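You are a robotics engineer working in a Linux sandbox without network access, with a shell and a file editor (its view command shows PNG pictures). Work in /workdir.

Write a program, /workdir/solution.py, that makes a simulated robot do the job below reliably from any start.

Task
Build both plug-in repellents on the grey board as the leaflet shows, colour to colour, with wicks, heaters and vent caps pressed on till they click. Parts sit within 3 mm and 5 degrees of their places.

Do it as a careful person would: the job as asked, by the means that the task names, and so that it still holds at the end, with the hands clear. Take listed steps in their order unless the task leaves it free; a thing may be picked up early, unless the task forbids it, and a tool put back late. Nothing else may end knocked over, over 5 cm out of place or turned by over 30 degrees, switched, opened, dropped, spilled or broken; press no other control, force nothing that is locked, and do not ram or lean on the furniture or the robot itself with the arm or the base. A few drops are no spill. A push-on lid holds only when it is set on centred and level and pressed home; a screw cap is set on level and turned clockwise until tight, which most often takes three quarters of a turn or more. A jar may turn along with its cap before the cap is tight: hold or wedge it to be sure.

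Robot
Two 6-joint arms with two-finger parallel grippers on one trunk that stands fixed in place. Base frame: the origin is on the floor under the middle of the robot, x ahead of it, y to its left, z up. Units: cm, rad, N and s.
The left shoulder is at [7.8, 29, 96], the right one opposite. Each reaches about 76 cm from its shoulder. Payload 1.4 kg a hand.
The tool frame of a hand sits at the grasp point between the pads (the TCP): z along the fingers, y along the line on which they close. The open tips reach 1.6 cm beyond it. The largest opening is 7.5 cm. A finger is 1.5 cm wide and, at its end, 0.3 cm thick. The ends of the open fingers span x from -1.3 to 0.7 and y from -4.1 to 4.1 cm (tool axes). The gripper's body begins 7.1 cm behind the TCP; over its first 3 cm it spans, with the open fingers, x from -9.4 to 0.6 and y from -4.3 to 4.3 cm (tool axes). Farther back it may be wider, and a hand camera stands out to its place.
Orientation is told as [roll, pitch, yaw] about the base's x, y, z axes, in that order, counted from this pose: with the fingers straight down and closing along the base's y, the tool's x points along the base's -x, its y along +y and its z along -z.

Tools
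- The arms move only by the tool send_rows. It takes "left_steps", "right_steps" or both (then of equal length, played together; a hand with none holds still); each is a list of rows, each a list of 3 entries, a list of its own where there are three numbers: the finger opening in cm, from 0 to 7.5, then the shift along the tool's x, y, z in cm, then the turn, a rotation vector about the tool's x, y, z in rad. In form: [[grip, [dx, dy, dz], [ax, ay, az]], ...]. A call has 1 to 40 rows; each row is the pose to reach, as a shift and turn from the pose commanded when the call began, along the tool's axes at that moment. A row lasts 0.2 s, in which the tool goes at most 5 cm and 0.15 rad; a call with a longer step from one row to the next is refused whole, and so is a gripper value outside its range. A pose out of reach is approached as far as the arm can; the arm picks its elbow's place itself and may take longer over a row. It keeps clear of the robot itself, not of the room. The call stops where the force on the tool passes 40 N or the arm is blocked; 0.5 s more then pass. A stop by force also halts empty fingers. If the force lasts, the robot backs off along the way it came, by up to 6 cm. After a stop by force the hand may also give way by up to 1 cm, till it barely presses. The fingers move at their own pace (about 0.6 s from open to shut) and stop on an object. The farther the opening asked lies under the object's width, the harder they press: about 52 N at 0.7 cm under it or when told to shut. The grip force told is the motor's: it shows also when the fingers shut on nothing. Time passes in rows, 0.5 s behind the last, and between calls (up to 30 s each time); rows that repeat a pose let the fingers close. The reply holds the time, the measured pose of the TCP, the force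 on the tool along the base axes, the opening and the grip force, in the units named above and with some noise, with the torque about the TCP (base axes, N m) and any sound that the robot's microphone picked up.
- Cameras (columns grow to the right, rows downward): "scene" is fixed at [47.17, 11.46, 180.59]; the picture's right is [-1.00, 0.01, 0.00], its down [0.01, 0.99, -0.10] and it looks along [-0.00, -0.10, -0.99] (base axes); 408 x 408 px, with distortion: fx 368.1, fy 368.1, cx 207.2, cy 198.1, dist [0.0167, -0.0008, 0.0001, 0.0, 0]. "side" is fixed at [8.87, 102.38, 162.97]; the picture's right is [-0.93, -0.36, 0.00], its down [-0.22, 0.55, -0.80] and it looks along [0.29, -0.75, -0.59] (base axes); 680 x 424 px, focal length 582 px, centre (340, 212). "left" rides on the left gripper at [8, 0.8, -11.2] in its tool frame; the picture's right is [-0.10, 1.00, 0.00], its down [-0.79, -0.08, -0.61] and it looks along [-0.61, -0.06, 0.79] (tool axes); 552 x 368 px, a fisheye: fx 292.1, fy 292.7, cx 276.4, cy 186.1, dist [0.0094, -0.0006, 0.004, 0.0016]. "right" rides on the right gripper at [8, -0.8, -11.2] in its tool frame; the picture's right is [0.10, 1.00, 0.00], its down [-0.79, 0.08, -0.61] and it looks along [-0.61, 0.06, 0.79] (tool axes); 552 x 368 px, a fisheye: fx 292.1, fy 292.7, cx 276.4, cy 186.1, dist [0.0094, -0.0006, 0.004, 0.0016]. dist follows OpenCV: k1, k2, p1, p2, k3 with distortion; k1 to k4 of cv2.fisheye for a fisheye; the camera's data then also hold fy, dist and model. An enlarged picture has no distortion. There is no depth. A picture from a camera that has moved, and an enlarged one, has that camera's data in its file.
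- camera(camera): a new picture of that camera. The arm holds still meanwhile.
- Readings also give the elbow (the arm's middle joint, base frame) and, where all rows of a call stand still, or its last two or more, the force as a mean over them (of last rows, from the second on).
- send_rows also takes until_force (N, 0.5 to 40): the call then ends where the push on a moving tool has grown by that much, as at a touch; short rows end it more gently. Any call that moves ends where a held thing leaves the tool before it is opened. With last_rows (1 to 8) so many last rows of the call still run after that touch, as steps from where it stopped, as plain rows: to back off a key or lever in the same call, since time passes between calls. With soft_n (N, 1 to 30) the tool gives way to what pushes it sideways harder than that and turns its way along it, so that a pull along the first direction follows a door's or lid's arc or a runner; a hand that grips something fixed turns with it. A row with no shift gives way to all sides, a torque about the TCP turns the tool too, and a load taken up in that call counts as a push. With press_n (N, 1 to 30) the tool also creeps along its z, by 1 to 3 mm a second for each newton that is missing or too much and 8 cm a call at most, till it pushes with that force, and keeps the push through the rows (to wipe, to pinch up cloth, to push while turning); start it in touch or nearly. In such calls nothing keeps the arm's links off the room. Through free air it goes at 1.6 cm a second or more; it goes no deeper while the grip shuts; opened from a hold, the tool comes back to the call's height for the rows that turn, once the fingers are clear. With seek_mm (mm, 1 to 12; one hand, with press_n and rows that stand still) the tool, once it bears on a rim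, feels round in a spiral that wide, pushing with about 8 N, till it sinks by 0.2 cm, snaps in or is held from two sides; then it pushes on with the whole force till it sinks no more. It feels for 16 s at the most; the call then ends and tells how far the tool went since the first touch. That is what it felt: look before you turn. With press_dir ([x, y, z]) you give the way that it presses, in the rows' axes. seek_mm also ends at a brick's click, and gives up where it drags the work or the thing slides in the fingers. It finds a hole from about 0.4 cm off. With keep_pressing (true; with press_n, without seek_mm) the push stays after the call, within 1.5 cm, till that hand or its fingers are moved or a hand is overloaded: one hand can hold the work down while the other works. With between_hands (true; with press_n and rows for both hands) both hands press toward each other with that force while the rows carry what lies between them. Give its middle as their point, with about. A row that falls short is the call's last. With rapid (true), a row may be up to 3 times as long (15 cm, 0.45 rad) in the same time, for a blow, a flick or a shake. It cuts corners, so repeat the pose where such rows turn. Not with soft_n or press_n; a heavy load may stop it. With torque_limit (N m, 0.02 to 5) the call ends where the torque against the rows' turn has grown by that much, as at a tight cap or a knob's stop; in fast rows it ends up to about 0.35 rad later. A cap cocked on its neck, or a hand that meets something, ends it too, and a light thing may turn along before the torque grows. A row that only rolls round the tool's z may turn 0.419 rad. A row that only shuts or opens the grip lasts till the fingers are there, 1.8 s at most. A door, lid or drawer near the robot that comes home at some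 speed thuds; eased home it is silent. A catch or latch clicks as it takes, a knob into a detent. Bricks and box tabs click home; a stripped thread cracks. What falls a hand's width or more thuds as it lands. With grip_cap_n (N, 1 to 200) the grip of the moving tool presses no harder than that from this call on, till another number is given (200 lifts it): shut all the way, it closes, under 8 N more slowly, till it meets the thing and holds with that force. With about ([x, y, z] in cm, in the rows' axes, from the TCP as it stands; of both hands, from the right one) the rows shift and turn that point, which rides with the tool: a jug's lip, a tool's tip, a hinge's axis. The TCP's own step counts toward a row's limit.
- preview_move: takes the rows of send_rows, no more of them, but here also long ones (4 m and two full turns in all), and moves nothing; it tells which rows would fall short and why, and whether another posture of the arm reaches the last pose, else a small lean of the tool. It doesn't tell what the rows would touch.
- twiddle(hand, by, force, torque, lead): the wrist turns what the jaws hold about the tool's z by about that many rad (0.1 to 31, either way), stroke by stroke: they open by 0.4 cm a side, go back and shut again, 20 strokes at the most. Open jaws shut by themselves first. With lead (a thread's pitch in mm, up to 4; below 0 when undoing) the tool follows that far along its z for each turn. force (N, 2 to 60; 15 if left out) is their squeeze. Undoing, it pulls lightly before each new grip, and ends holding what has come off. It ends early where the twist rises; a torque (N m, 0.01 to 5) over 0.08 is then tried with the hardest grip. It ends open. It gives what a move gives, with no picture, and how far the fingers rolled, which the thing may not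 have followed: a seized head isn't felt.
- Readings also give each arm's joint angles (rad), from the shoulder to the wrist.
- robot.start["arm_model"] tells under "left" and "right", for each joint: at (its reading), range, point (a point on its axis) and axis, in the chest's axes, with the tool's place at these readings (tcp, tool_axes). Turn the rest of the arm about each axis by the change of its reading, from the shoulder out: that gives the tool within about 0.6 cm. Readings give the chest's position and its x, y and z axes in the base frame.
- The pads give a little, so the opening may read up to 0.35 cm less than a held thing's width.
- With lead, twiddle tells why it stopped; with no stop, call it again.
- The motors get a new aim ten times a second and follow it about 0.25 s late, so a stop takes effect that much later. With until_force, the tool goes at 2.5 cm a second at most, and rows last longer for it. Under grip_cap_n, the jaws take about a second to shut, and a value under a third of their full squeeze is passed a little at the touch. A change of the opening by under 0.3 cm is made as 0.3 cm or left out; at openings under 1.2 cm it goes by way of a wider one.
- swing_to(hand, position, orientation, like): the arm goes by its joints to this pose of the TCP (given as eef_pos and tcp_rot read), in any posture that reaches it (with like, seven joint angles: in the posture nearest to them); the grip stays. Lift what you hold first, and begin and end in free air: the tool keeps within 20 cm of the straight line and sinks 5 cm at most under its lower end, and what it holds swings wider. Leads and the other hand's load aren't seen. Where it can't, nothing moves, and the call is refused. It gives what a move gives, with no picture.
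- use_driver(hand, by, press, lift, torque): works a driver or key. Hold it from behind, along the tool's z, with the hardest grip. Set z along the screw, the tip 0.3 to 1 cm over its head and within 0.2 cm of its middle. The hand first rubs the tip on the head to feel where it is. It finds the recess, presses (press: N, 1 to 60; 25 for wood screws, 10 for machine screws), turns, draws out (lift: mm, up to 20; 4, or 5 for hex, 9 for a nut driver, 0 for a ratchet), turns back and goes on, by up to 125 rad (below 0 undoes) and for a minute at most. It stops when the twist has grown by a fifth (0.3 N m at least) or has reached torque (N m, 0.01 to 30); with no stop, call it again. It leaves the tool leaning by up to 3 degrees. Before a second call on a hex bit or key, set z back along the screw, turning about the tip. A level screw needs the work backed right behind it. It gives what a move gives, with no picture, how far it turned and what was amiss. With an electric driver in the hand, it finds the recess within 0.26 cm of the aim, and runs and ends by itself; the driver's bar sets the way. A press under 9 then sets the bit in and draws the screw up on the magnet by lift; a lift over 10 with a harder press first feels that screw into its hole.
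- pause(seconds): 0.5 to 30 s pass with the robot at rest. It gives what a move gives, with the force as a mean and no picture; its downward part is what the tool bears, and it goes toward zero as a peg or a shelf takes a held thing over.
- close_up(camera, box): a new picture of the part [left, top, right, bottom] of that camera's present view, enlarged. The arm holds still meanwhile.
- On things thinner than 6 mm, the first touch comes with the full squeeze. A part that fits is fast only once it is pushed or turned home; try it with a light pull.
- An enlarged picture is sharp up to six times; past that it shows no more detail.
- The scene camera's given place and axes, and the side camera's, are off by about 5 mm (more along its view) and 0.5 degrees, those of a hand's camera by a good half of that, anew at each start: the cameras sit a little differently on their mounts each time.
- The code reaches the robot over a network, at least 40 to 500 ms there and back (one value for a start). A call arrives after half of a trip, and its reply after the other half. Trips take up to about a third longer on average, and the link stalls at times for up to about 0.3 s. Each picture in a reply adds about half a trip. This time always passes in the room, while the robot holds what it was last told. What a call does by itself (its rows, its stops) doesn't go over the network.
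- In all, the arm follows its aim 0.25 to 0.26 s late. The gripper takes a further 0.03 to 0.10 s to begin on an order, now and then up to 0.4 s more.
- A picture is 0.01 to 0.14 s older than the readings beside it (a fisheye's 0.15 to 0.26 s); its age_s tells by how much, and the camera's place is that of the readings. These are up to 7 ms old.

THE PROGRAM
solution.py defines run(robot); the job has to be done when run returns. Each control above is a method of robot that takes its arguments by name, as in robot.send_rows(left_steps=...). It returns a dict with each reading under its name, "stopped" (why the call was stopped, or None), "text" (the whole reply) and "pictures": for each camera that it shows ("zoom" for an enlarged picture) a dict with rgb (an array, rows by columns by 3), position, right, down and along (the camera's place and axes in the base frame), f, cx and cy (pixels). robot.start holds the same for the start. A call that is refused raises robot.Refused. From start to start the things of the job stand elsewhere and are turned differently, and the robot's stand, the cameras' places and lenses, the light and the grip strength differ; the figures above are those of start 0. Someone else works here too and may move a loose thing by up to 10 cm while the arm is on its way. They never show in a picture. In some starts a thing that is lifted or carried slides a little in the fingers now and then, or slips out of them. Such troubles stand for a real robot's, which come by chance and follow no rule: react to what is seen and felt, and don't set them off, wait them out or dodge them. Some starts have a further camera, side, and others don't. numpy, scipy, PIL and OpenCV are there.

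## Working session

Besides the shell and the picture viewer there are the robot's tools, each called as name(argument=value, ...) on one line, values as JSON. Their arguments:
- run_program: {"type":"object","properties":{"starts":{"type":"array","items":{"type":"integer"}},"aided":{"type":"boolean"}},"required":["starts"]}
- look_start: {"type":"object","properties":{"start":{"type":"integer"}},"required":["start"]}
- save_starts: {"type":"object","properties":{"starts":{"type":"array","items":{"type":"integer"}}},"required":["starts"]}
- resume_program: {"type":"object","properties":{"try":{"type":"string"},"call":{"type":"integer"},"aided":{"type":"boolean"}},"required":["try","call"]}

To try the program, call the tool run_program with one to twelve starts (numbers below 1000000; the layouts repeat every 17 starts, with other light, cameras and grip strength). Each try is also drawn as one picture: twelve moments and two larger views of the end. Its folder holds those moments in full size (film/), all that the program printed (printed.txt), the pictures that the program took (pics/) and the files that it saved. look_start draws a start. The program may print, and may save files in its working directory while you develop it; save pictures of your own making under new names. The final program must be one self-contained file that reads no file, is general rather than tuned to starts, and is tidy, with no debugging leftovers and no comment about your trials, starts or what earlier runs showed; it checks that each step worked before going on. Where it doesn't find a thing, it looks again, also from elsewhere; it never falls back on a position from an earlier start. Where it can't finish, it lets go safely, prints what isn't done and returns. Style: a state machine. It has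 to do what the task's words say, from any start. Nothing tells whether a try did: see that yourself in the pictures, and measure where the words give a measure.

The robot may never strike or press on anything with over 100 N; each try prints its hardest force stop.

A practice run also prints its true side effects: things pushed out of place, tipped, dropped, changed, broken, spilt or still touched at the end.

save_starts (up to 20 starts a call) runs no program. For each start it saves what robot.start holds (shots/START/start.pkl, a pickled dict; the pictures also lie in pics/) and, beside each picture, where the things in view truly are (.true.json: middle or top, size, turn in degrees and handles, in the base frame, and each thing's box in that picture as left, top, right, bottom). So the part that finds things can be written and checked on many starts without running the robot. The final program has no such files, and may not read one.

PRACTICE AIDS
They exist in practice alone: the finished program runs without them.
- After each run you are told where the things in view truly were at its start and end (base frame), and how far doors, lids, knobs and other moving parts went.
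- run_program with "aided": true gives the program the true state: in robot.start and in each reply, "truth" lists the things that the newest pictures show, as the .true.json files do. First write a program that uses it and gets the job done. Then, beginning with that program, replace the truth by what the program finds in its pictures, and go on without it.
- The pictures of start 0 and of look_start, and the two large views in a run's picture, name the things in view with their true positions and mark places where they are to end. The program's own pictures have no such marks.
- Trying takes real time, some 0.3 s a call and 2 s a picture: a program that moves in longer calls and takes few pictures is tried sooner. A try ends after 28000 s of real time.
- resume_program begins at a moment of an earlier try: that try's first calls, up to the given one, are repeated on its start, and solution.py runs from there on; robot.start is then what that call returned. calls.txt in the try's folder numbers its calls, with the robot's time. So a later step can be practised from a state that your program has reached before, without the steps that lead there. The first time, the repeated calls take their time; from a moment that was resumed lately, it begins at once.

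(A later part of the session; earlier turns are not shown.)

View /workdir/v/m.png

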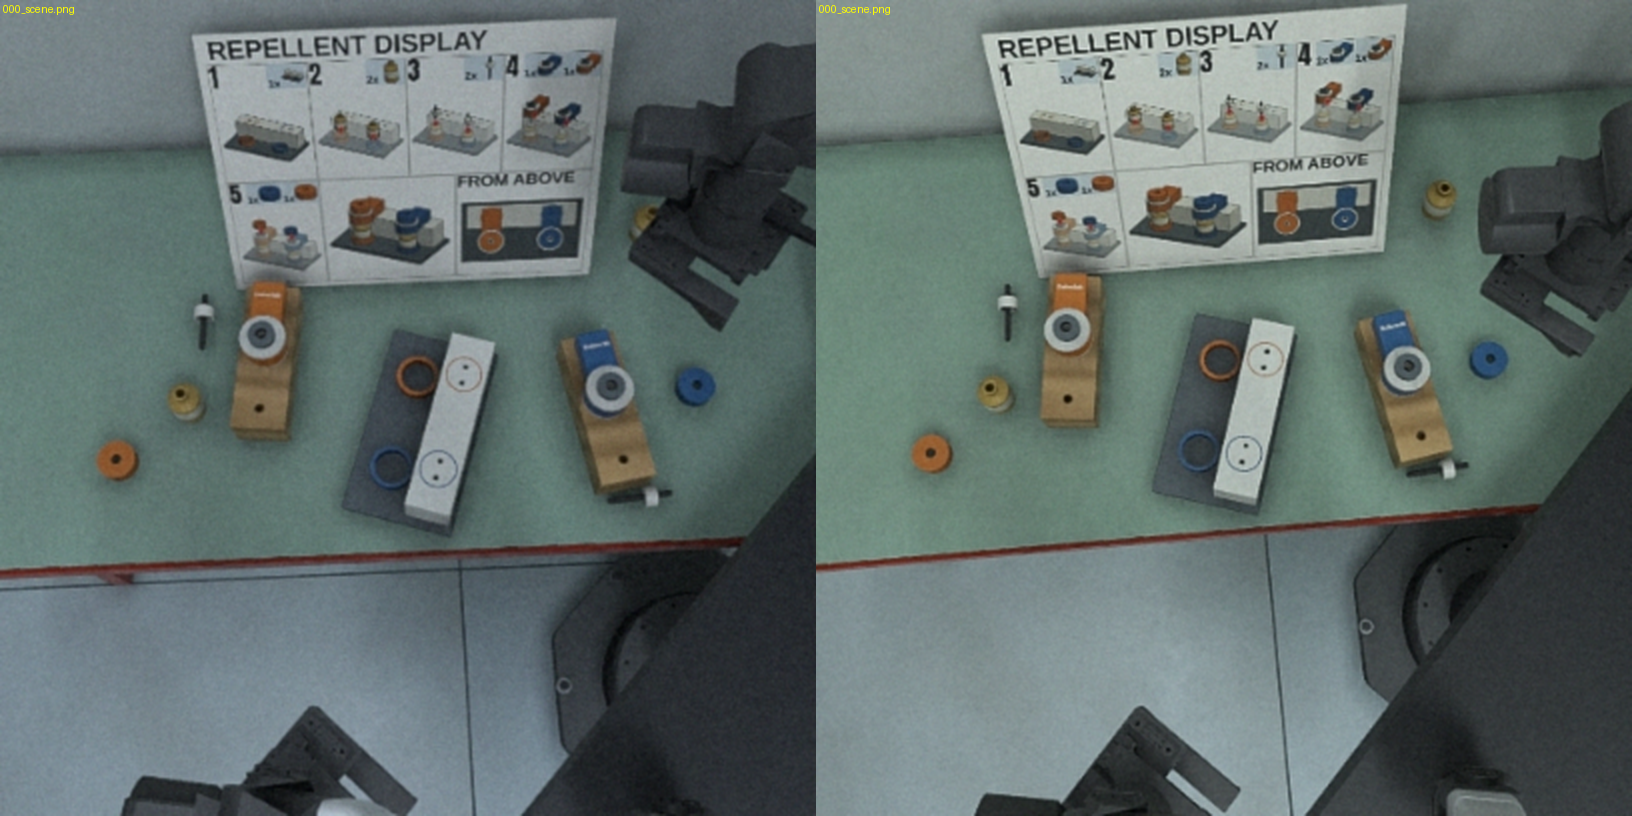

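```bash
cd /workdir && cat > g1.py <<'E'
import re,glob,numpy as np
np.set_printoptions(precision=2,suppress=True)
by={}
for f in sorted(glob.glob('runs/017*/notes.txt')+glob.glob('runs/019*/notes.txt')+glob.glob('runs/02*/notes.txt')):
    g=None
    for l in open(f):
        v=[np.array(x.split(),float) for x in re.findall(r'\[([-0-9. ]*)\]',l)]
        if ' choose (' in l: kind=re.findall(r"'(\w+)'",l)[0]; hand=re.findall(r"'(\w+)'",l)[-1]; w=l.split(',')[-2]
        if ' gripped' in l: g=v[0]; gap=l.split('gripped')[1].split()[0]
        if ' held' in l and g is not None:
            by.setdefault(kind+w,[]).append((f[5:16],hand[0],gap,g,v[0],v[1])); g=None
for k,r in by.items():
    a=np.array([x[3]+x[4] for x in r]); print(k,len(r),'gripped',np.mean([x[3] for x in r],0),'sum',a.mean(0),a.std(0),'rot',np.mean([x[5] for x in r],0),np.std([x[5] for x in r],0))
    if 'wick' in k:
        for x in r: print('    ',*x)
E
python3 g1.py; grep -h mount runs/02[01]*/notes.txt | cut -d']' -f2- | sort -u -k3 | awk '{print $2}' | sort -n | tr '\n' ' '
```

```text
bottle 3.6 8 gripped [-0.01  0.01  0.05] sum [-0.2   0.01  0.39] [0.09 0.06 0.34] rot [0.01 0.68 0.03] [0.24 0.55 0.35]
wick 2.3 16 gripped [-0.03 -0.03  0.06] sum [ 0.03 -0.04  0.1 ] [0.1  0.06 0.13] rot [ 0.01 -1.34 -0.08] [0.21 3.35 0.72]
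     017_start4/ r 2.21 [-0.   -0.05  0.13] [ 0.04 -0.01  0.29] [ 0.45 -5.03 -1.46]
     017_start4/ l 2.21 [0.01 0.02 0.  ] [ 0.01 -0.    0.14] [ 0.01 -0.64 -0.  ]
     017_start6/ r 2.21 [-0.14  0.02  0.08] [ 0.11 -0.   -0.01] [ 0.01  0.44 -0.  ]
     017_start6/ r 2.23 [ 0.04 -0.04  0.1 ] [ 0.01 -0.    0.01] [ 0.01 -0.5  -0.01]
     017_start6/ l 2.2 [-0.02  0.09  0.1 ] [-0.1  -0.01 -0.03] [0.02 0.09 0.  ]
     019_start17 l 2.19 [ 0.01 -0.05 -0.04] [0.06 0.01 0.15] [-0.08 -9.74  0.09]
     019_start17 l 2.21 [-0.1  -0.1   0.02] [ 0.14  0.01 -0.03] [ 0.14 -0.39 -0.31]
     019_start17 l 2.21 [-0.06 -0.12  0.11] [0.14 0.04 0.05] [-0.49 -0.95  1.61]
     020_start20 l 2.2 [-0.07 -0.09  0.01] [ 0.11 -0.    0.1 ] [-0.02  0.18 -0.05]
     020_start20 l 2.2 [-0.05 -0.03  0.04] [-0.08 -0.01 -0.  ] [-0.11  1.11 -0.2 ]
     020_start20 l 2.2 [ 0.03 -0.05  0.1 ] [ 0.01 -0.01  0.03] [ 0.04 -1.17 -0.17]
     020_start22 r 2.2 [-0.07  0.03  0.04] [0.16 0.   0.01] [-0.1  -0.58 -0.26]
     021_start26 r 2.21 [-0.14 -0.01  0.12] [ 0.49 -0.04 -0.17] [-0.07 -7.99 -1.57]
     021_start26 r 2.22 [ 0.1  -0.08 -0.08] [-0.04  0.   -0.06] [ 0.05  1.07 -0.24]
     021_start26 l 2.21 [-0.09 -0.05  0.09] [ 0.1  0.  -0. ] [-0.09 -1.4   0.4 ]
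     021_start42 l 2.19 [ 0.05 -0.04  0.1 ] [-0.12 -0.13  0.24] [0.43 4.08 0.87]
heater 3.48 8 gripped [-0.03 -0.01  0.08] sum [-0.02 -0.02  0.03] [0.12 0.06 0.08] rot [-0.1   0.07 -0.21] [0.21 1.27 0.62]
cap 4.2 13 gripped [-0.01 -0.01  0.06] sum [ 0.   -0.02  0.04] [0.12 0.09 0.28] rot [-0.01 -0.24  0.02] [0.13 0.76 0.12]
heater 5.0 2 gripped [-0.05 -0.08  0.11] sum [-0.07 -0.07  0.07] [0.   0.07 0.04] rot [-0.09  0.7  -0.41] [0.02 0.14 0.12]
bottle 3.5 10 gripped [-0.01 -0.    0.09] sum [-0.14 -0.02  0.32] [0.05 0.12 0.09] rot [ 0.06  0.68 -0.05] [0.11 0.47 0.2 ]
heater 3.6 8 gripped [-0.01  0.02  0.11] sum [ 0.03  0.01 -0.01] [0.12 0.04 0.08] rot [-0.08 -0.31 -0.19] [0.2  1.   0.52]
wick 0.7 1 gripped [-0.01 -0.2   0.03] sum [-0.09 -0.21 -0.1 ] [0. 0. 0.] rot [ 0.    2.05 -0.04] [0. 0. 0.]
     020_start22 l 0.59 [-0.01 -0.2   0.03] [-0.08 -0.01 -0.13] [-0.    2.05 -0.04]
bottle 1.55 1 gripped [-0.07 -0.05  0.06] sum [-0.04  0.01  0.16] [0. 0. 0.] rot [-0.07  0.97 -0.21] [0. 0. 0.]
wick 1.3 1 gripped [-0.11 -0.07  0.05] sum [-0.18 -0.05  0.2 ] [0. 0. 0.] rot [-1.34  0.29  0.04] [0. 0. 0.]
     021_start26 l 1.23 [-0.11 -0.07  0.05] [-0.07  0.02  0.15] [-1.34  0.29  0.04]
0.32 0.35 0.37 0.38 0.39 0.45 0.45 0.48 0.49 0.55 0.57 0.6 0.63 0.68 0.71 0.74 0.76 0.86 0.87 0.88 
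```

```bash
cd /workdir && cat k3.py; cat src/b_shape.py; cat runs/021_start42/calls.txt | sed -n 44,52p; ls runs/021_start42/pics | sed -n 30,60p | tr '\n' ' '; cat runs/021_start42/pics/$(ls runs/021_start42/pics | grep zoom.json | sed -n 14p)
```

```text
from lay import *
def load(folder):
    return pickle.load(open(f'runs/{folder}/fits.pkl','rb'))
def view_of(r):
    im=cv2.imdecode(r['jpg'],1)
    v=View(dict(rgb=im,right=X,down=Y,along=Z,position=Z,f=r['f'],cx=r['centre'][0]+.5,cy=r['centre'][1]+.5),r['camera']); return v
def things_of(r): return [Thing(kind_of(n,p),P) for n,p,P in r['things']]
if __name__=='__main__':
  F=load('017_start4')
  for n in (24,27,30,33,50):
    r=F[n-1]; v=view_of(r); T=things_of(r); part=T[r['part']]; tool=r['tool']
    others=[(fingers_shape(round(r['gap'],2)),tool)]+[t.body for t in T if t is not part and np.linalg.norm(t.middle-tool[:3,3])<32]
    K=springs((0.4, 0.04, 0.4), (0.02, 0.12, 0.03), tool[:3, :3])
    print(n,r['tag'],'start pitch',np.degrees(math.asin((inv(tool)@part.pose)[0,2])).round(1))
    for p0 in (-.2,-.1,0,.1,.2):
        fr=tool@spin(Y*p0)@inv(tool)@part.pose; out=[]
        for k in range(4):
            s,fr=fit(v,WICK,fr,others,1.2,K); out.append((round(s,2),round(np.degrees(math.asin((inv(tool)@fr)[0,2])),1)))
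        print('   ',p0,out,apply(inv(tool)@fr,(0,0,4.65)))


# ---------------------------------------------------------------- shapes that can be ray-cast and outlined

PALETTE = {"table": (105, 135, 115), "white": (172, 176, 174), "plate": (62, 70, 78), "grey": (72, 80, 86),
           "black": (33, 34, 33), "orange": (150, 85, 38), "blue": (44, 78, 118), "amber": (130, 108, 52),
           "wood": (135, 103, 62), "steel": (130, 130, 130), "hole": (22, 22, 22), "ink": (60, 60, 60),
           "unknown": (100, 105, 105)}
PAINT = {name: index for index, name in enumerate(PALETTE)}
TONES = np.log(np.array(list(PALETTE.values()), float) + 8.0)
CORNERS = np.array([[x, y, z] for x in (0, 1) for y in (0, 1) for z in (0, 1)])


class Shape:
    """A rigid model made of turned profiles and convex blocks, in its own frame (cm)."""

    def __init__(self):
        self.cones = np.zeros((0, 7))
        self.blocks = []
        self.marks = np.zeros((0, 7))

    def lathe(self, profile, centre=(0.0, 0.0), samples=40):
        """Profile rows are (radius, height, paint up to the next row, trust in the circle at this row)."""
        angle = np.arange(samples) * 2 * np.pi / samples
        out = np.stack([np.cos(angle), np.sin(angle), 0 * angle], 1)
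        for (r0, z0, paint, trust), following in zip(profile, profile[1:] + [None]):
            if following:
                self.cones = np.vstack([self.cones, [*centre, r0, z0, *following[:2], PAINT[paint]]])
            if trust:
                ring = np.c_[out * r0 + [*centre, z0], np.cross(Z, out), np.full(samples, trust)]
                self.marks = np.vstack([self.marks, ring[::1 if r0 > 0.7 else 2 if r0 > 0.35 else 4]])
        return self

    def line(self, start, end, trust, samples):
        start, end = np.asarray(start, float), np.asarray(end, float)
        part = (np.arange(samples)[:, None] + 0.5) / samples
        rows = np.c_[start + part * (end - start), np.tile([*unit(end - start), trust], (samples, 1))]
        self.marks = np.vstack([self.marks, rows])
        return self

    def block(self, points, paint):
        """The convex hull of the points."""
        planes = np.unique(ConvexHull(points).equations.round(5), axis=0)
        self.blocks.append((planes, PAINT[paint]))
        return self

    def box(self, low, high, paint, trust=1.0, samples=(12, 12, 4)):
        points = np.asarray(low) + CORNERS * (np.asarray(high) - low)
        for index, corner in enumerate(CORNERS):
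            for axis in np.flatnonzero(corner == 0):
                self.line(points[index], points[index + (4, 2, 1)[axis]], trust, samples[axis])
        return self.block(points, paint)

    def joined(self, other, shift):
        """This shape together with another one, which is moved by shift."""
        both, (x, y, z) = Shape(), shift
        both.cones = np.vstack([self.cones, other.cones + [x, y, 0, z, 0, z, 0]])
        both.marks = np.vstack([self.marks, other.marks + [x, y, z, 0, 0, 0, 0]])
        both.blocks = self.blocks + [(planes - np.outer(planes[:, :3] @ shift, [0, 0, 0, 1]), paint)
                                     for planes, paint in other.blocks]
        return both

    def outline(self, eye):
        """Edge samples (point, tangent, trust), with the silhouettes of the turned faces seen from eye."""
        cx, cy, r0, z0, r1, z1 = self.cones[np.abs(self.cones[:, 3] - self.cones[:, 5]) > 0.25, :6].T
        away = np.hypot(eye[0] - cx, eye[1] - cy)
        ratio = (r0 + (r1 - r0) / (z1 - z0) * (eye[2] - z0)) / np.maximum(away, 1e-6)
        rows = [self.marks]
        for side in (-1, 1):
            angle = np.arctan2(eye[1] - cy, eye[0] - cx) + side * np.arccos(np.clip(ratio, -1, 1))
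            start = np.stack([cx + r0 * np.cos(angle), cy + r0 * np.sin(angle), z0], 1)
            end = np.stack([cx + r1 * np.cos(angle), cy + r1 * np.sin(angle), z1], 1)
            count = np.clip(np.round(np.abs(z1 - z0) * 4), 2, 14).astype(int)
            which = np.repeat(np.arange(len(count)), count)
            part = ((np.arange(len(which)) - (np.cumsum(count) - count)[which] + 0.5) / count[which])[:, None]
            rows.append(np.c_[(start[which] + part * (end - start)[which]), unit(end - start)[which],
                              np.abs(ratio[which]) < 1])
        return np.vstack(rows)

    def cast(self, eye, rays):
        """Depth, paint and normal of the first face that each unit ray from eye meets."""
        depth, paint, normal = np.full(len(rays), np.inf), np.zeros(len(rays), int), np.zeros((len(rays), 3))
        dx, dy, dz = rays.T[:, :, None]
        with np.errstate(divide="ignore", invalid="ignore"):
            if len(self.cones):
                cx, cy, r0, z0, r1, z1, paints = self.cones.T
                ox, oy, oz = eye[0] - cx, eye[1] - cy, eye[2] - z0
                flat = np.abs(z1 - z0) < 1e-6
                slope = np.where(flat, 0.0, (r1 - r0) / (z1 - z0))
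                a = dx ** 2 + dy ** 2 - (slope * dz) ** 2
                b = ox * dx + oy * dy - (r0 + slope * oz) * slope * dz
                root = np.sqrt(b ** 2 - a * (ox ** 2 + oy ** 2 - (r0 + slope * oz) ** 2))
                hits = -oz / dz
                radius = np.hypot(ox + hits * dx, oy + hits * dy)
                hits = np.where(flat & (hits > 0) & ((radius - r0) * (radius - r1) <= 0), hits, np.inf)
                for t in ((-b - root) / a, (-b + root) / a):
                    z = oz + t * dz
                    hits = np.where(~flat & (t > 0) & (z * (z - z1 + z0) <= 0) & (t < hits), t, hits)
                first = hits.argmin(1)
                depth, paint = hits.min(1), paints[first].astype(int)
                out = (eye + np.minimum(depth, 1e3)[:, None] * rays)[:, :2] - self.cones[first, :2]
                normal = np.where(flat[first, None], Z, unit(np.c_[unit(out), -slope[first]]))
            for planes, colour in self.blocks:
                speed = rays @ planes[:, :3].T
                t = -(planes[:, :3] @ eye + planes[:, 3]) / speed
                enter = np.where(speed < 0, t, -np.inf)
                near = enter.max(1)
                hit = (near < np.where(speed >= 0, t, np.inf).min(1)) & (near > 0) & (near < depth)
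                depth[hit], paint[hit], normal[hit] = near[hit], colour, planes[enter.argmax(1)[hit], :3]
        return depth, paint, normal * -np.sign((normal * rays).sum(1))[:, None]
44 71.6 s camera
45 79.1 s send_rows
46 84.9 s send_rows
47 85.1 s close_up
48 85.4 s close_up
49 86.8 s send_rows
50 86.9 s close_up
51 87.2 s close_up
52 88.8 s send_rows
016_zoom.png 017_zoom.json 017_zoom.png 020_zoom.json 020_zoom.png 021_zoom.json 021_zoom.png 025_scene.json 025_scene.png 026_zoom.json 026_zoom.png 029_zoom.json 029_zoom.png 030_zoom.json 030_zoom.png 032_zoom.json 032_zoom.png 033_zoom.json 033_zoom.png 042_zoom.json 042_zoom.png 044_zoom.json 044_zoom.png 047_zoom.json 047_zoom.png 052_zoom.json 052_zoom.png 053_zoom.json 053_zoom.png 054_scene.json 054_scene.png {"position": [22.93, 50.64, 180.67], "right": [-0.7677, -0.6408, 0.0], "down": [-0.5522, 0.6616, -0.5072], "along": [0.325, -0.3894, -0.8618], "f": 3167.5, "cx": -752.8, "cy": 503.6, "age_s": 0.023}
```

```bash
cd /workdir && ls && wc -l src/*.py && cat src/a_base.py src/b_shape.py
```

```text
__pycache__
ba.py
build.sh
c1.py
c2.py
c3.py
dv.py
e1.py
e2.py
e3.py
ed.py
g1.py
h_dev.py
h_survey.py
k1.py
k10.py
k11.py
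k12.py
k13.py
k14.py
k15.py
k16.py
k17.py
k18.py
k2.py
k3.py
k4.py
k5.py
k6.py
k7.py
k8.py
k9.py
lay.py
mont.py
nt.sh
p1.py
p2.py
p3.py
pics
pm.py
runs
shots
solution.py
src
start0
t1.py
t2.py
t3.py
t4.py
t5.py
t6.py
top.py
tr.py
v
w1.py
w2.py
w3.py
x1.py
x2.py
x3.py
x4.py
x5.py
  191 src/a_base.py
  110 src/b_shape.py
  188 src/c_view.py
  216 src/d_parts.py
  144 src/e_find.py
  234 src/f_plan.py
  216 src/g_arm.py
  150 src/h_room.py
  439 src/i_job.py
 1888 total
import collections
import contextlib
import copy
import functools
import itertools
import math

import cv2
import numpy as np
from scipy.spatial import ConvexHull
from scipy.spatial.transform import Rotation

X, Y, Z = np.eye(3)
HANDS = ("left", "right")


# ---------------------------------------------------------------- rigid poses

def turn(vector):
    return cv2.Rodrigues(np.asarray(vector, float))[0]


def turn_of(matrix):
    return Rotation.from_matrix(matrix[:3, :3]).as_rotvec()


def pose(position=(0, 0, 0), axes=None):
    out = np.eye(4)
    out[:3, 3] = position
    if axes is not None:
        out[:3, :3] = axes
    return out


def spin(vector):
    return pose(axes=turn(vector))


def inv(frame):
    return pose(-frame[:3, :3].T @ frame[:3, 3], frame[:3, :3].T)


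def apply(frame, points):
    return np.asarray(points, float) @ frame[:3, :3].T + frame[:3, 3]


def placed(frames, points):
    return np.einsum("...ij,pj->...pi", frames[..., :3, :3], points) + frames[..., None, :3, 3]


def unit(vector):
    vector = np.asarray(vector, float)
    return vector / np.maximum(np.linalg.norm(vector, axis=-1, keepdims=True), 1e-12)


def twisted(frames, shift, twist):
    """Poses moved by shift and turned in place by twist."""
    out = np.array(frames)
    out[..., :3, 3] += shift
    out[..., :3, :3] = twist @ out[..., :3, :3]
    return out


def shifted(frames, shift):
    return twisted(frames, shift, np.eye(3))


def difference(one, other):
    return np.r_[(one - other)[:3, 3], turn_of(one @ inv(other))]


def angle_between(one, other):
    return np.linalg.norm(turn_of(one @ inv(other)))


def distance_between(one, other):
    return np.linalg.norm(one[:3, 3] - other[:3, 3])


def between(start, end, part):
    return twisted(start, part * (end - start)[:3, 3], turn(part * turn_of(end @ inv(start))))


def hand_axes(heading, tilt):
    """Tool axes with the fingers leaning from straight down towards the heading, away from the camera."""
    return turn(Z * heading) @ turn(-Y * tilt) @ np.diag([-1.0, 1.0, -1.0])


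# ---------------------------------------------------------------- arm kinematics

BASE = {"left": np.array([6.0, 30.0, 96.0]), "right": np.array([6.0, -30.0, 96.0])}
OUTWARD = {"left": 1.0, "right": -1.0}
SHOULDER, UPPER, FORE, FORE_BEND, WRIST = 2.0, 26.4, 25.224, 0.2402, 7.38
WRIST_IN_TOOL = np.array([-4.39, 0.0, -16.65])
LOW = np.array([-2.58, -1.535, 0.24, -1.535, -1.535, -2.059])
HIGH = np.array([2.58, 2.059, 3.054, 1.535, 1.535, 2.059])
STIFFNESS = np.array([200.0, 350.0, 230.0, 15.0, 15.0, 9.0])


def forward(hand, q):
    """Tool poses for one or many rows of joint angles: heading, shoulder, elbow, wrist pitch, wrist yaw, roll."""
    rows = np.atleast_2d(q)
    pitch = rows[:, 1:4].sum(1)
    axes = (Rotation.from_euler("ZYX", np.c_[rows[:, 0], pitch, rows[:, 4]])
            * Rotation.from_rotvec(rows[:, 5:] * Z)).as_matrix()
    tools = np.tile(np.eye(4), (len(rows), 1, 1))
    tools[:, :3, :3], tools[:, :3, 3] = axes, arm_points(hand, rows)[:, -1] - axes @ WRIST_IN_TOOL
    return tools.reshape(*np.shape(q)[:-1], 4, 4)


def arm_points(hand, q):
    """Two points along the forearm, the wrist's pitch joint, the motor that stands out there, and its yaw joint."""
    pitch = q[..., 1:4].sum(-1)
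    angles = np.stack([q[..., 1], q[..., 1] + q[..., 2] - FORE_BEND, pitch, pitch - np.pi / 2], -1)
    lengths = np.array([[UPPER] * 5, FORE * np.array([0.4, 0.7, 1, 1, 1]), [0, 0, 0, WRIST, WRIST], [0, 0, 0, 5.8, 0]])
    reach, rise = SHOULDER + np.sin(angles) @ lengths, np.cos(angles) @ lengths
    return BASE[hand] + np.stack([reach * np.cos(q[..., :1]), reach * np.sin(q[..., :1]), rise], -1)


def bend_to(reach, rise):
    """The shoulder and elbow angles that put the wrist's pitch joint there."""
    bend = np.arccos(np.clip((reach ** 2 + rise ** 2 - UPPER ** 2 - FORE ** 2) / (2 * UPPER * FORE), -1, 1))
    return np.arctan2(reach, rise) - np.arctan2(FORE * np.sin(bend), UPPER + FORE * np.cos(bend)), bend + FORE_BEND


def inverse(hand, tools, offsets=0.0):
    """Joint angles, less their offsets, for one or many tool poses, and how far (rad) they stay from their limits."""
    axes = tools[..., :3, :3]
    wrist = tools[..., :3, 3] + axes @ WRIST_IN_TOOL - BASE[hand]
    heading = np.arctan2(wrist[..., 1], wrist[..., 0])
    cos, sin = np.cos(heading), np.sin(heading)
    ahead = cos[..., None] * axes[..., 0, :] + sin[..., None] * axes[..., 1, :]
    aside = -sin[..., None] * axes[..., 0, :] + cos[..., None] * axes[..., 1, :]
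    pitch = np.mod(np.arctan2(ahead[..., 2], axes[..., 2, 2]) + 0.8, 2 * np.pi) - 0.8
    yaw = -np.arcsin(np.clip(aside[..., 2], -1, 1))
    roll = np.arctan2(aside[..., 0], aside[..., 1])
    reach = np.hypot(wrist[..., 0], wrist[..., 1]) - SHOULDER - WRIST * np.sin(pitch)
    rise = wrist[..., 2] - WRIST * np.cos(pitch)
    shoulder, elbow = bend_to(reach, rise)
    q = np.stack([heading, shoulder, elbow, pitch - shoulder - elbow, yaw, roll], -1) - offsets
    room = np.minimum(q - LOW, HIGH - q)
    room[..., 2] = np.minimum((UPPER + FORE - np.hypot(reach, rise)) / 10.0, HIGH[2] - elbow)
    room[..., 4] -= 0.15
    return q, room.min(-1)


def yielding(hand, tool, point, force):
    """The step, in the tool's frame, by which a force (N) at a point of the tool bends the soft joints."""
    q = inverse(hand, tool)[0]
    here, local = forward(hand, q), apply(inv(tool), point)
    slopes = (placed(forward(hand, q + 1e-4 * np.eye(6)), local[None])[:, 0] - apply(here, local)) / 1e-2
    return inv(here) @ forward(hand, q + slopes @ force / STIFFNESS)


def tool_pose(reply, hand):
    axes = Rotation.from_euler("xyz", reply[hand + "_tcp_rot"]).as_matrix() @ np.diag([-1.0, 1.0, -1.0])
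    return pose(reply[hand + "_eef_pos"], axes)


class Limb:
    """An arm's kinematics in the frame of the room's model.

    Its readings are off that frame by offsets of the wrist's joints, and then by a shift and a twist."""

    def __init__(self, hand):
        self.hand, self.offsets, self.shift, self.twist = hand, np.zeros(6), np.zeros(3), np.eye(3)
        self.sightings, self.mishaps = [], []

    def bent(self, tools, offsets):
        q = inverse(self.hand, tools)[0]
        return forward(self.hand, q + offsets) @ np.linalg.solve(forward(self.hand, q), tools)

    def as_read(self, tools):
        return self.bent(twisted(tools, -self.shift, self.twist.T), -self.offsets)

    def as_true(self, reads):
        return twisted(self.bent(reads, self.offsets), self.shift, self.twist)

    def joints(self, tools):
        return inverse(self.hand, twisted(tools, -self.shift, self.twist.T), self.offsets)

    def learn(self, read, tool):
        """Fits the offsets to the last sighting in each posture so far; shift and twist take up the rest of this one."""
        q, spread = inverse(self.hand, read)[0], np.array([0.3, 0.3, 0.3, 0.012, 0.012, 0.03])
        slopes = [difference(moved, forward(self.hand, q)) / 1e-4 for moved in forward(self.hand, q + 1e-4 * np.eye(6)[3:])]
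        self.sightings = [row for row in self.sightings if np.abs(row[0] - q).max() > 0.25]
        self.sightings.append((q, np.r_[slopes, np.eye(6)[:3], [difference(tool, read)]] / spread))
        system = np.hstack([np.eye(7, 6) / [0.035, 0.03, 0.035, 0.8, 0.8, 0.3]] + [rows for _, rows in self.sightings])
        self.offsets[3:] = np.linalg.lstsq(system[:6].T, system[6], rcond=None)[0][:3]
        rest = difference(tool, self.bent(read, self.offsets))
        self.shift, self.twist = rest[:3], turn(rest[3:])


# ---------------------------------------------------------------- shapes that can be ray-cast and outlined

PALETTE = {"table": (105, 135, 115), "white": (172, 176, 174), "plate": (62, 70, 78), "grey": (72, 80, 86),
           "black": (33, 34, 33), "orange": (150, 85, 38), "blue": (44, 78, 118), "amber": (130, 108, 52),
           "wood": (135, 103, 62), "steel": (130, 130, 130), "hole": (22, 22, 22), "ink": (60, 60, 60),
           "unknown": (100, 105, 105)}
PAINT = {name: index for index, name in enumerate(PALETTE)}
TONES = np.log(np.array(list(PALETTE.values()), float) + 8.0)
CORNERS = np.array([[x, y, z] for x in (0, 1) for y in (0, 1) for z in (0, 1)])


class Shape:
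    """A rigid model made of turned profiles and convex blocks, in its own frame (cm)."""

    def __init__(self):
        self.cones = np.zeros((0, 7))
        self.blocks = []
        self.marks = np.zeros((0, 7))

    def lathe(self, profile, centre=(0.0, 0.0), samples=40):
        """Profile rows are (radius, height, paint up to the next row, trust in the circle at this row)."""
        angle = np.arange(samples) * 2 * np.pi / samples
        out = np.stack([np.cos(angle), np.sin(angle), 0 * angle], 1)
        for (r0, z0, paint, trust), following in zip(profile, profile[1:] + [None]):
            if following:
                self.cones = np.vstack([self.cones, [*centre, r0, z0, *following[:2], PAINT[paint]]])
            if trust:
                ring = np.c_[out * r0 + [*centre, z0], np.cross(Z, out), np.full(samples, trust)]
                self.marks = np.vstack([self.marks, ring[::1 if r0 > 0.7 else 2 if r0 > 0.35 else 4]])
        return self

    def line(self, start, end, trust, samples):
        start, end = np.asarray(start, float), np.asarray(end, float)
        part = (np.arange(samples)[:, None] + 0.5) / samples
        rows = np.c_[start + part * (end - start), np.tile([*unit(end - start), trust], (samples, 1))]
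        self.marks = np.vstack([self.marks, rows])
        return self

    def block(self, points, paint):
        """The convex hull of the points."""
        planes = np.unique(ConvexHull(points).equations.round(5), axis=0)
        self.blocks.append((planes, PAINT[paint]))
        return self

    def box(self, low, high, paint, trust=1.0, samples=(12, 12, 4)):
        points = np.asarray(low) + CORNERS * (np.asarray(high) - low)
        for index, corner in enumerate(CORNERS):
            for axis in np.flatnonzero(corner == 0):
                self.line(points[index], points[index + (4, 2, 1)[axis]], trust, samples[axis])
        return self.block(points, paint)

    def joined(self, other, shift):
        """This shape together with another one, which is moved by shift."""
        both, (x, y, z) = Shape(), shift
        both.cones = np.vstack([self.cones, other.cones + [x, y, 0, z, 0, z, 0]])
        both.marks = np.vstack([self.marks, other.marks + [x, y, z, 0, 0, 0, 0]])
        both.blocks = self.blocks + [(planes - np.outer(planes[:, :3] @ shift, [0, 0, 0, 1]), paint)
                                     for planes, paint in other.blocks]
        return both

    def outline(self, eye):
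        """Edge samples (point, tangent, trust), with the silhouettes of the turned faces seen from eye."""
        cx, cy, r0, z0, r1, z1 = self.cones[np.abs(self.cones[:, 3] - self.cones[:, 5]) > 0.25, :6].T
        away = np.hypot(eye[0] - cx, eye[1] - cy)
        ratio = (r0 + (r1 - r0) / (z1 - z0) * (eye[2] - z0)) / np.maximum(away, 1e-6)
        rows = [self.marks]
        for side in (-1, 1):
            angle = np.arctan2(eye[1] - cy, eye[0] - cx) + side * np.arccos(np.clip(ratio, -1, 1))
            start = np.stack([cx + r0 * np.cos(angle), cy + r0 * np.sin(angle), z0], 1)
            end = np.stack([cx + r1 * np.cos(angle), cy + r1 * np.sin(angle), z1], 1)
            count = np.clip(np.round(np.abs(z1 - z0) * 4), 2, 14).astype(int)
            which = np.repeat(np.arange(len(count)), count)
            part = ((np.arange(len(which)) - (np.cumsum(count) - count)[which] + 0.5) / count[which])[:, None]
            rows.append(np.c_[(start[which] + part * (end - start)[which]), unit(end - start)[which],
                              np.abs(ratio[which]) < 1])
        return np.vstack(rows)

    def cast(self, eye, rays):
        """Depth, paint and normal of the first face that each unit ray from eye meets."""
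        depth, paint, normal = np.full(len(rays), np.inf), np.zeros(len(rays), int), np.zeros((len(rays), 3))
        dx, dy, dz = rays.T[:, :, None]
        with np.errstate(divide="ignore", invalid="ignore"):
            if len(self.cones):
                cx, cy, r0, z0, r1, z1, paints = self.cones.T
                ox, oy, oz = eye[0] - cx, eye[1] - cy, eye[2] - z0
                flat = np.abs(z1 - z0) < 1e-6
                slope = np.where(flat, 0.0, (r1 - r0) / (z1 - z0))
                a = dx ** 2 + dy ** 2 - (slope * dz) ** 2
                b = ox * dx + oy * dy - (r0 + slope * oz) * slope * dz
                root = np.sqrt(b ** 2 - a * (ox ** 2 + oy ** 2 - (r0 + slope * oz) ** 2))
                hits = -oz / dz
                radius = np.hypot(ox + hits * dx, oy + hits * dy)
                hits = np.where(flat & (hits > 0) & ((radius - r0) * (radius - r1) <= 0), hits, np.inf)
                for t in ((-b - root) / a, (-b + root) / a):
                    z = oz + t * dz
                    hits = np.where(~flat & (t > 0) & (z * (z - z1 + z0) <= 0) & (t < hits), t, hits)
                first = hits.argmin(1)
                depth, paint = hits.min(1), paints[first].astype(int)
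                out = (eye + np.minimum(depth, 1e3)[:, None] * rays)[:, :2] - self.cones[first, :2]
                normal = np.where(flat[first, None], Z, unit(np.c_[unit(out), -slope[first]]))
            for planes, colour in self.blocks:
                speed = rays @ planes[:, :3].T
                t = -(planes[:, :3] @ eye + planes[:, 3]) / speed
                enter = np.where(speed < 0, t, -np.inf)
                near = enter.max(1)
                hit = (near < np.where(speed >= 0, t, np.inf).min(1)) & (near > 0) & (near < depth)
                depth[hit], paint[hit], normal[hit] = near[hit], colour, planes[enter.argmax(1)[hit], :3]
        return depth, paint, normal * -np.sign((normal * rays).sum(1))[:, None]
```

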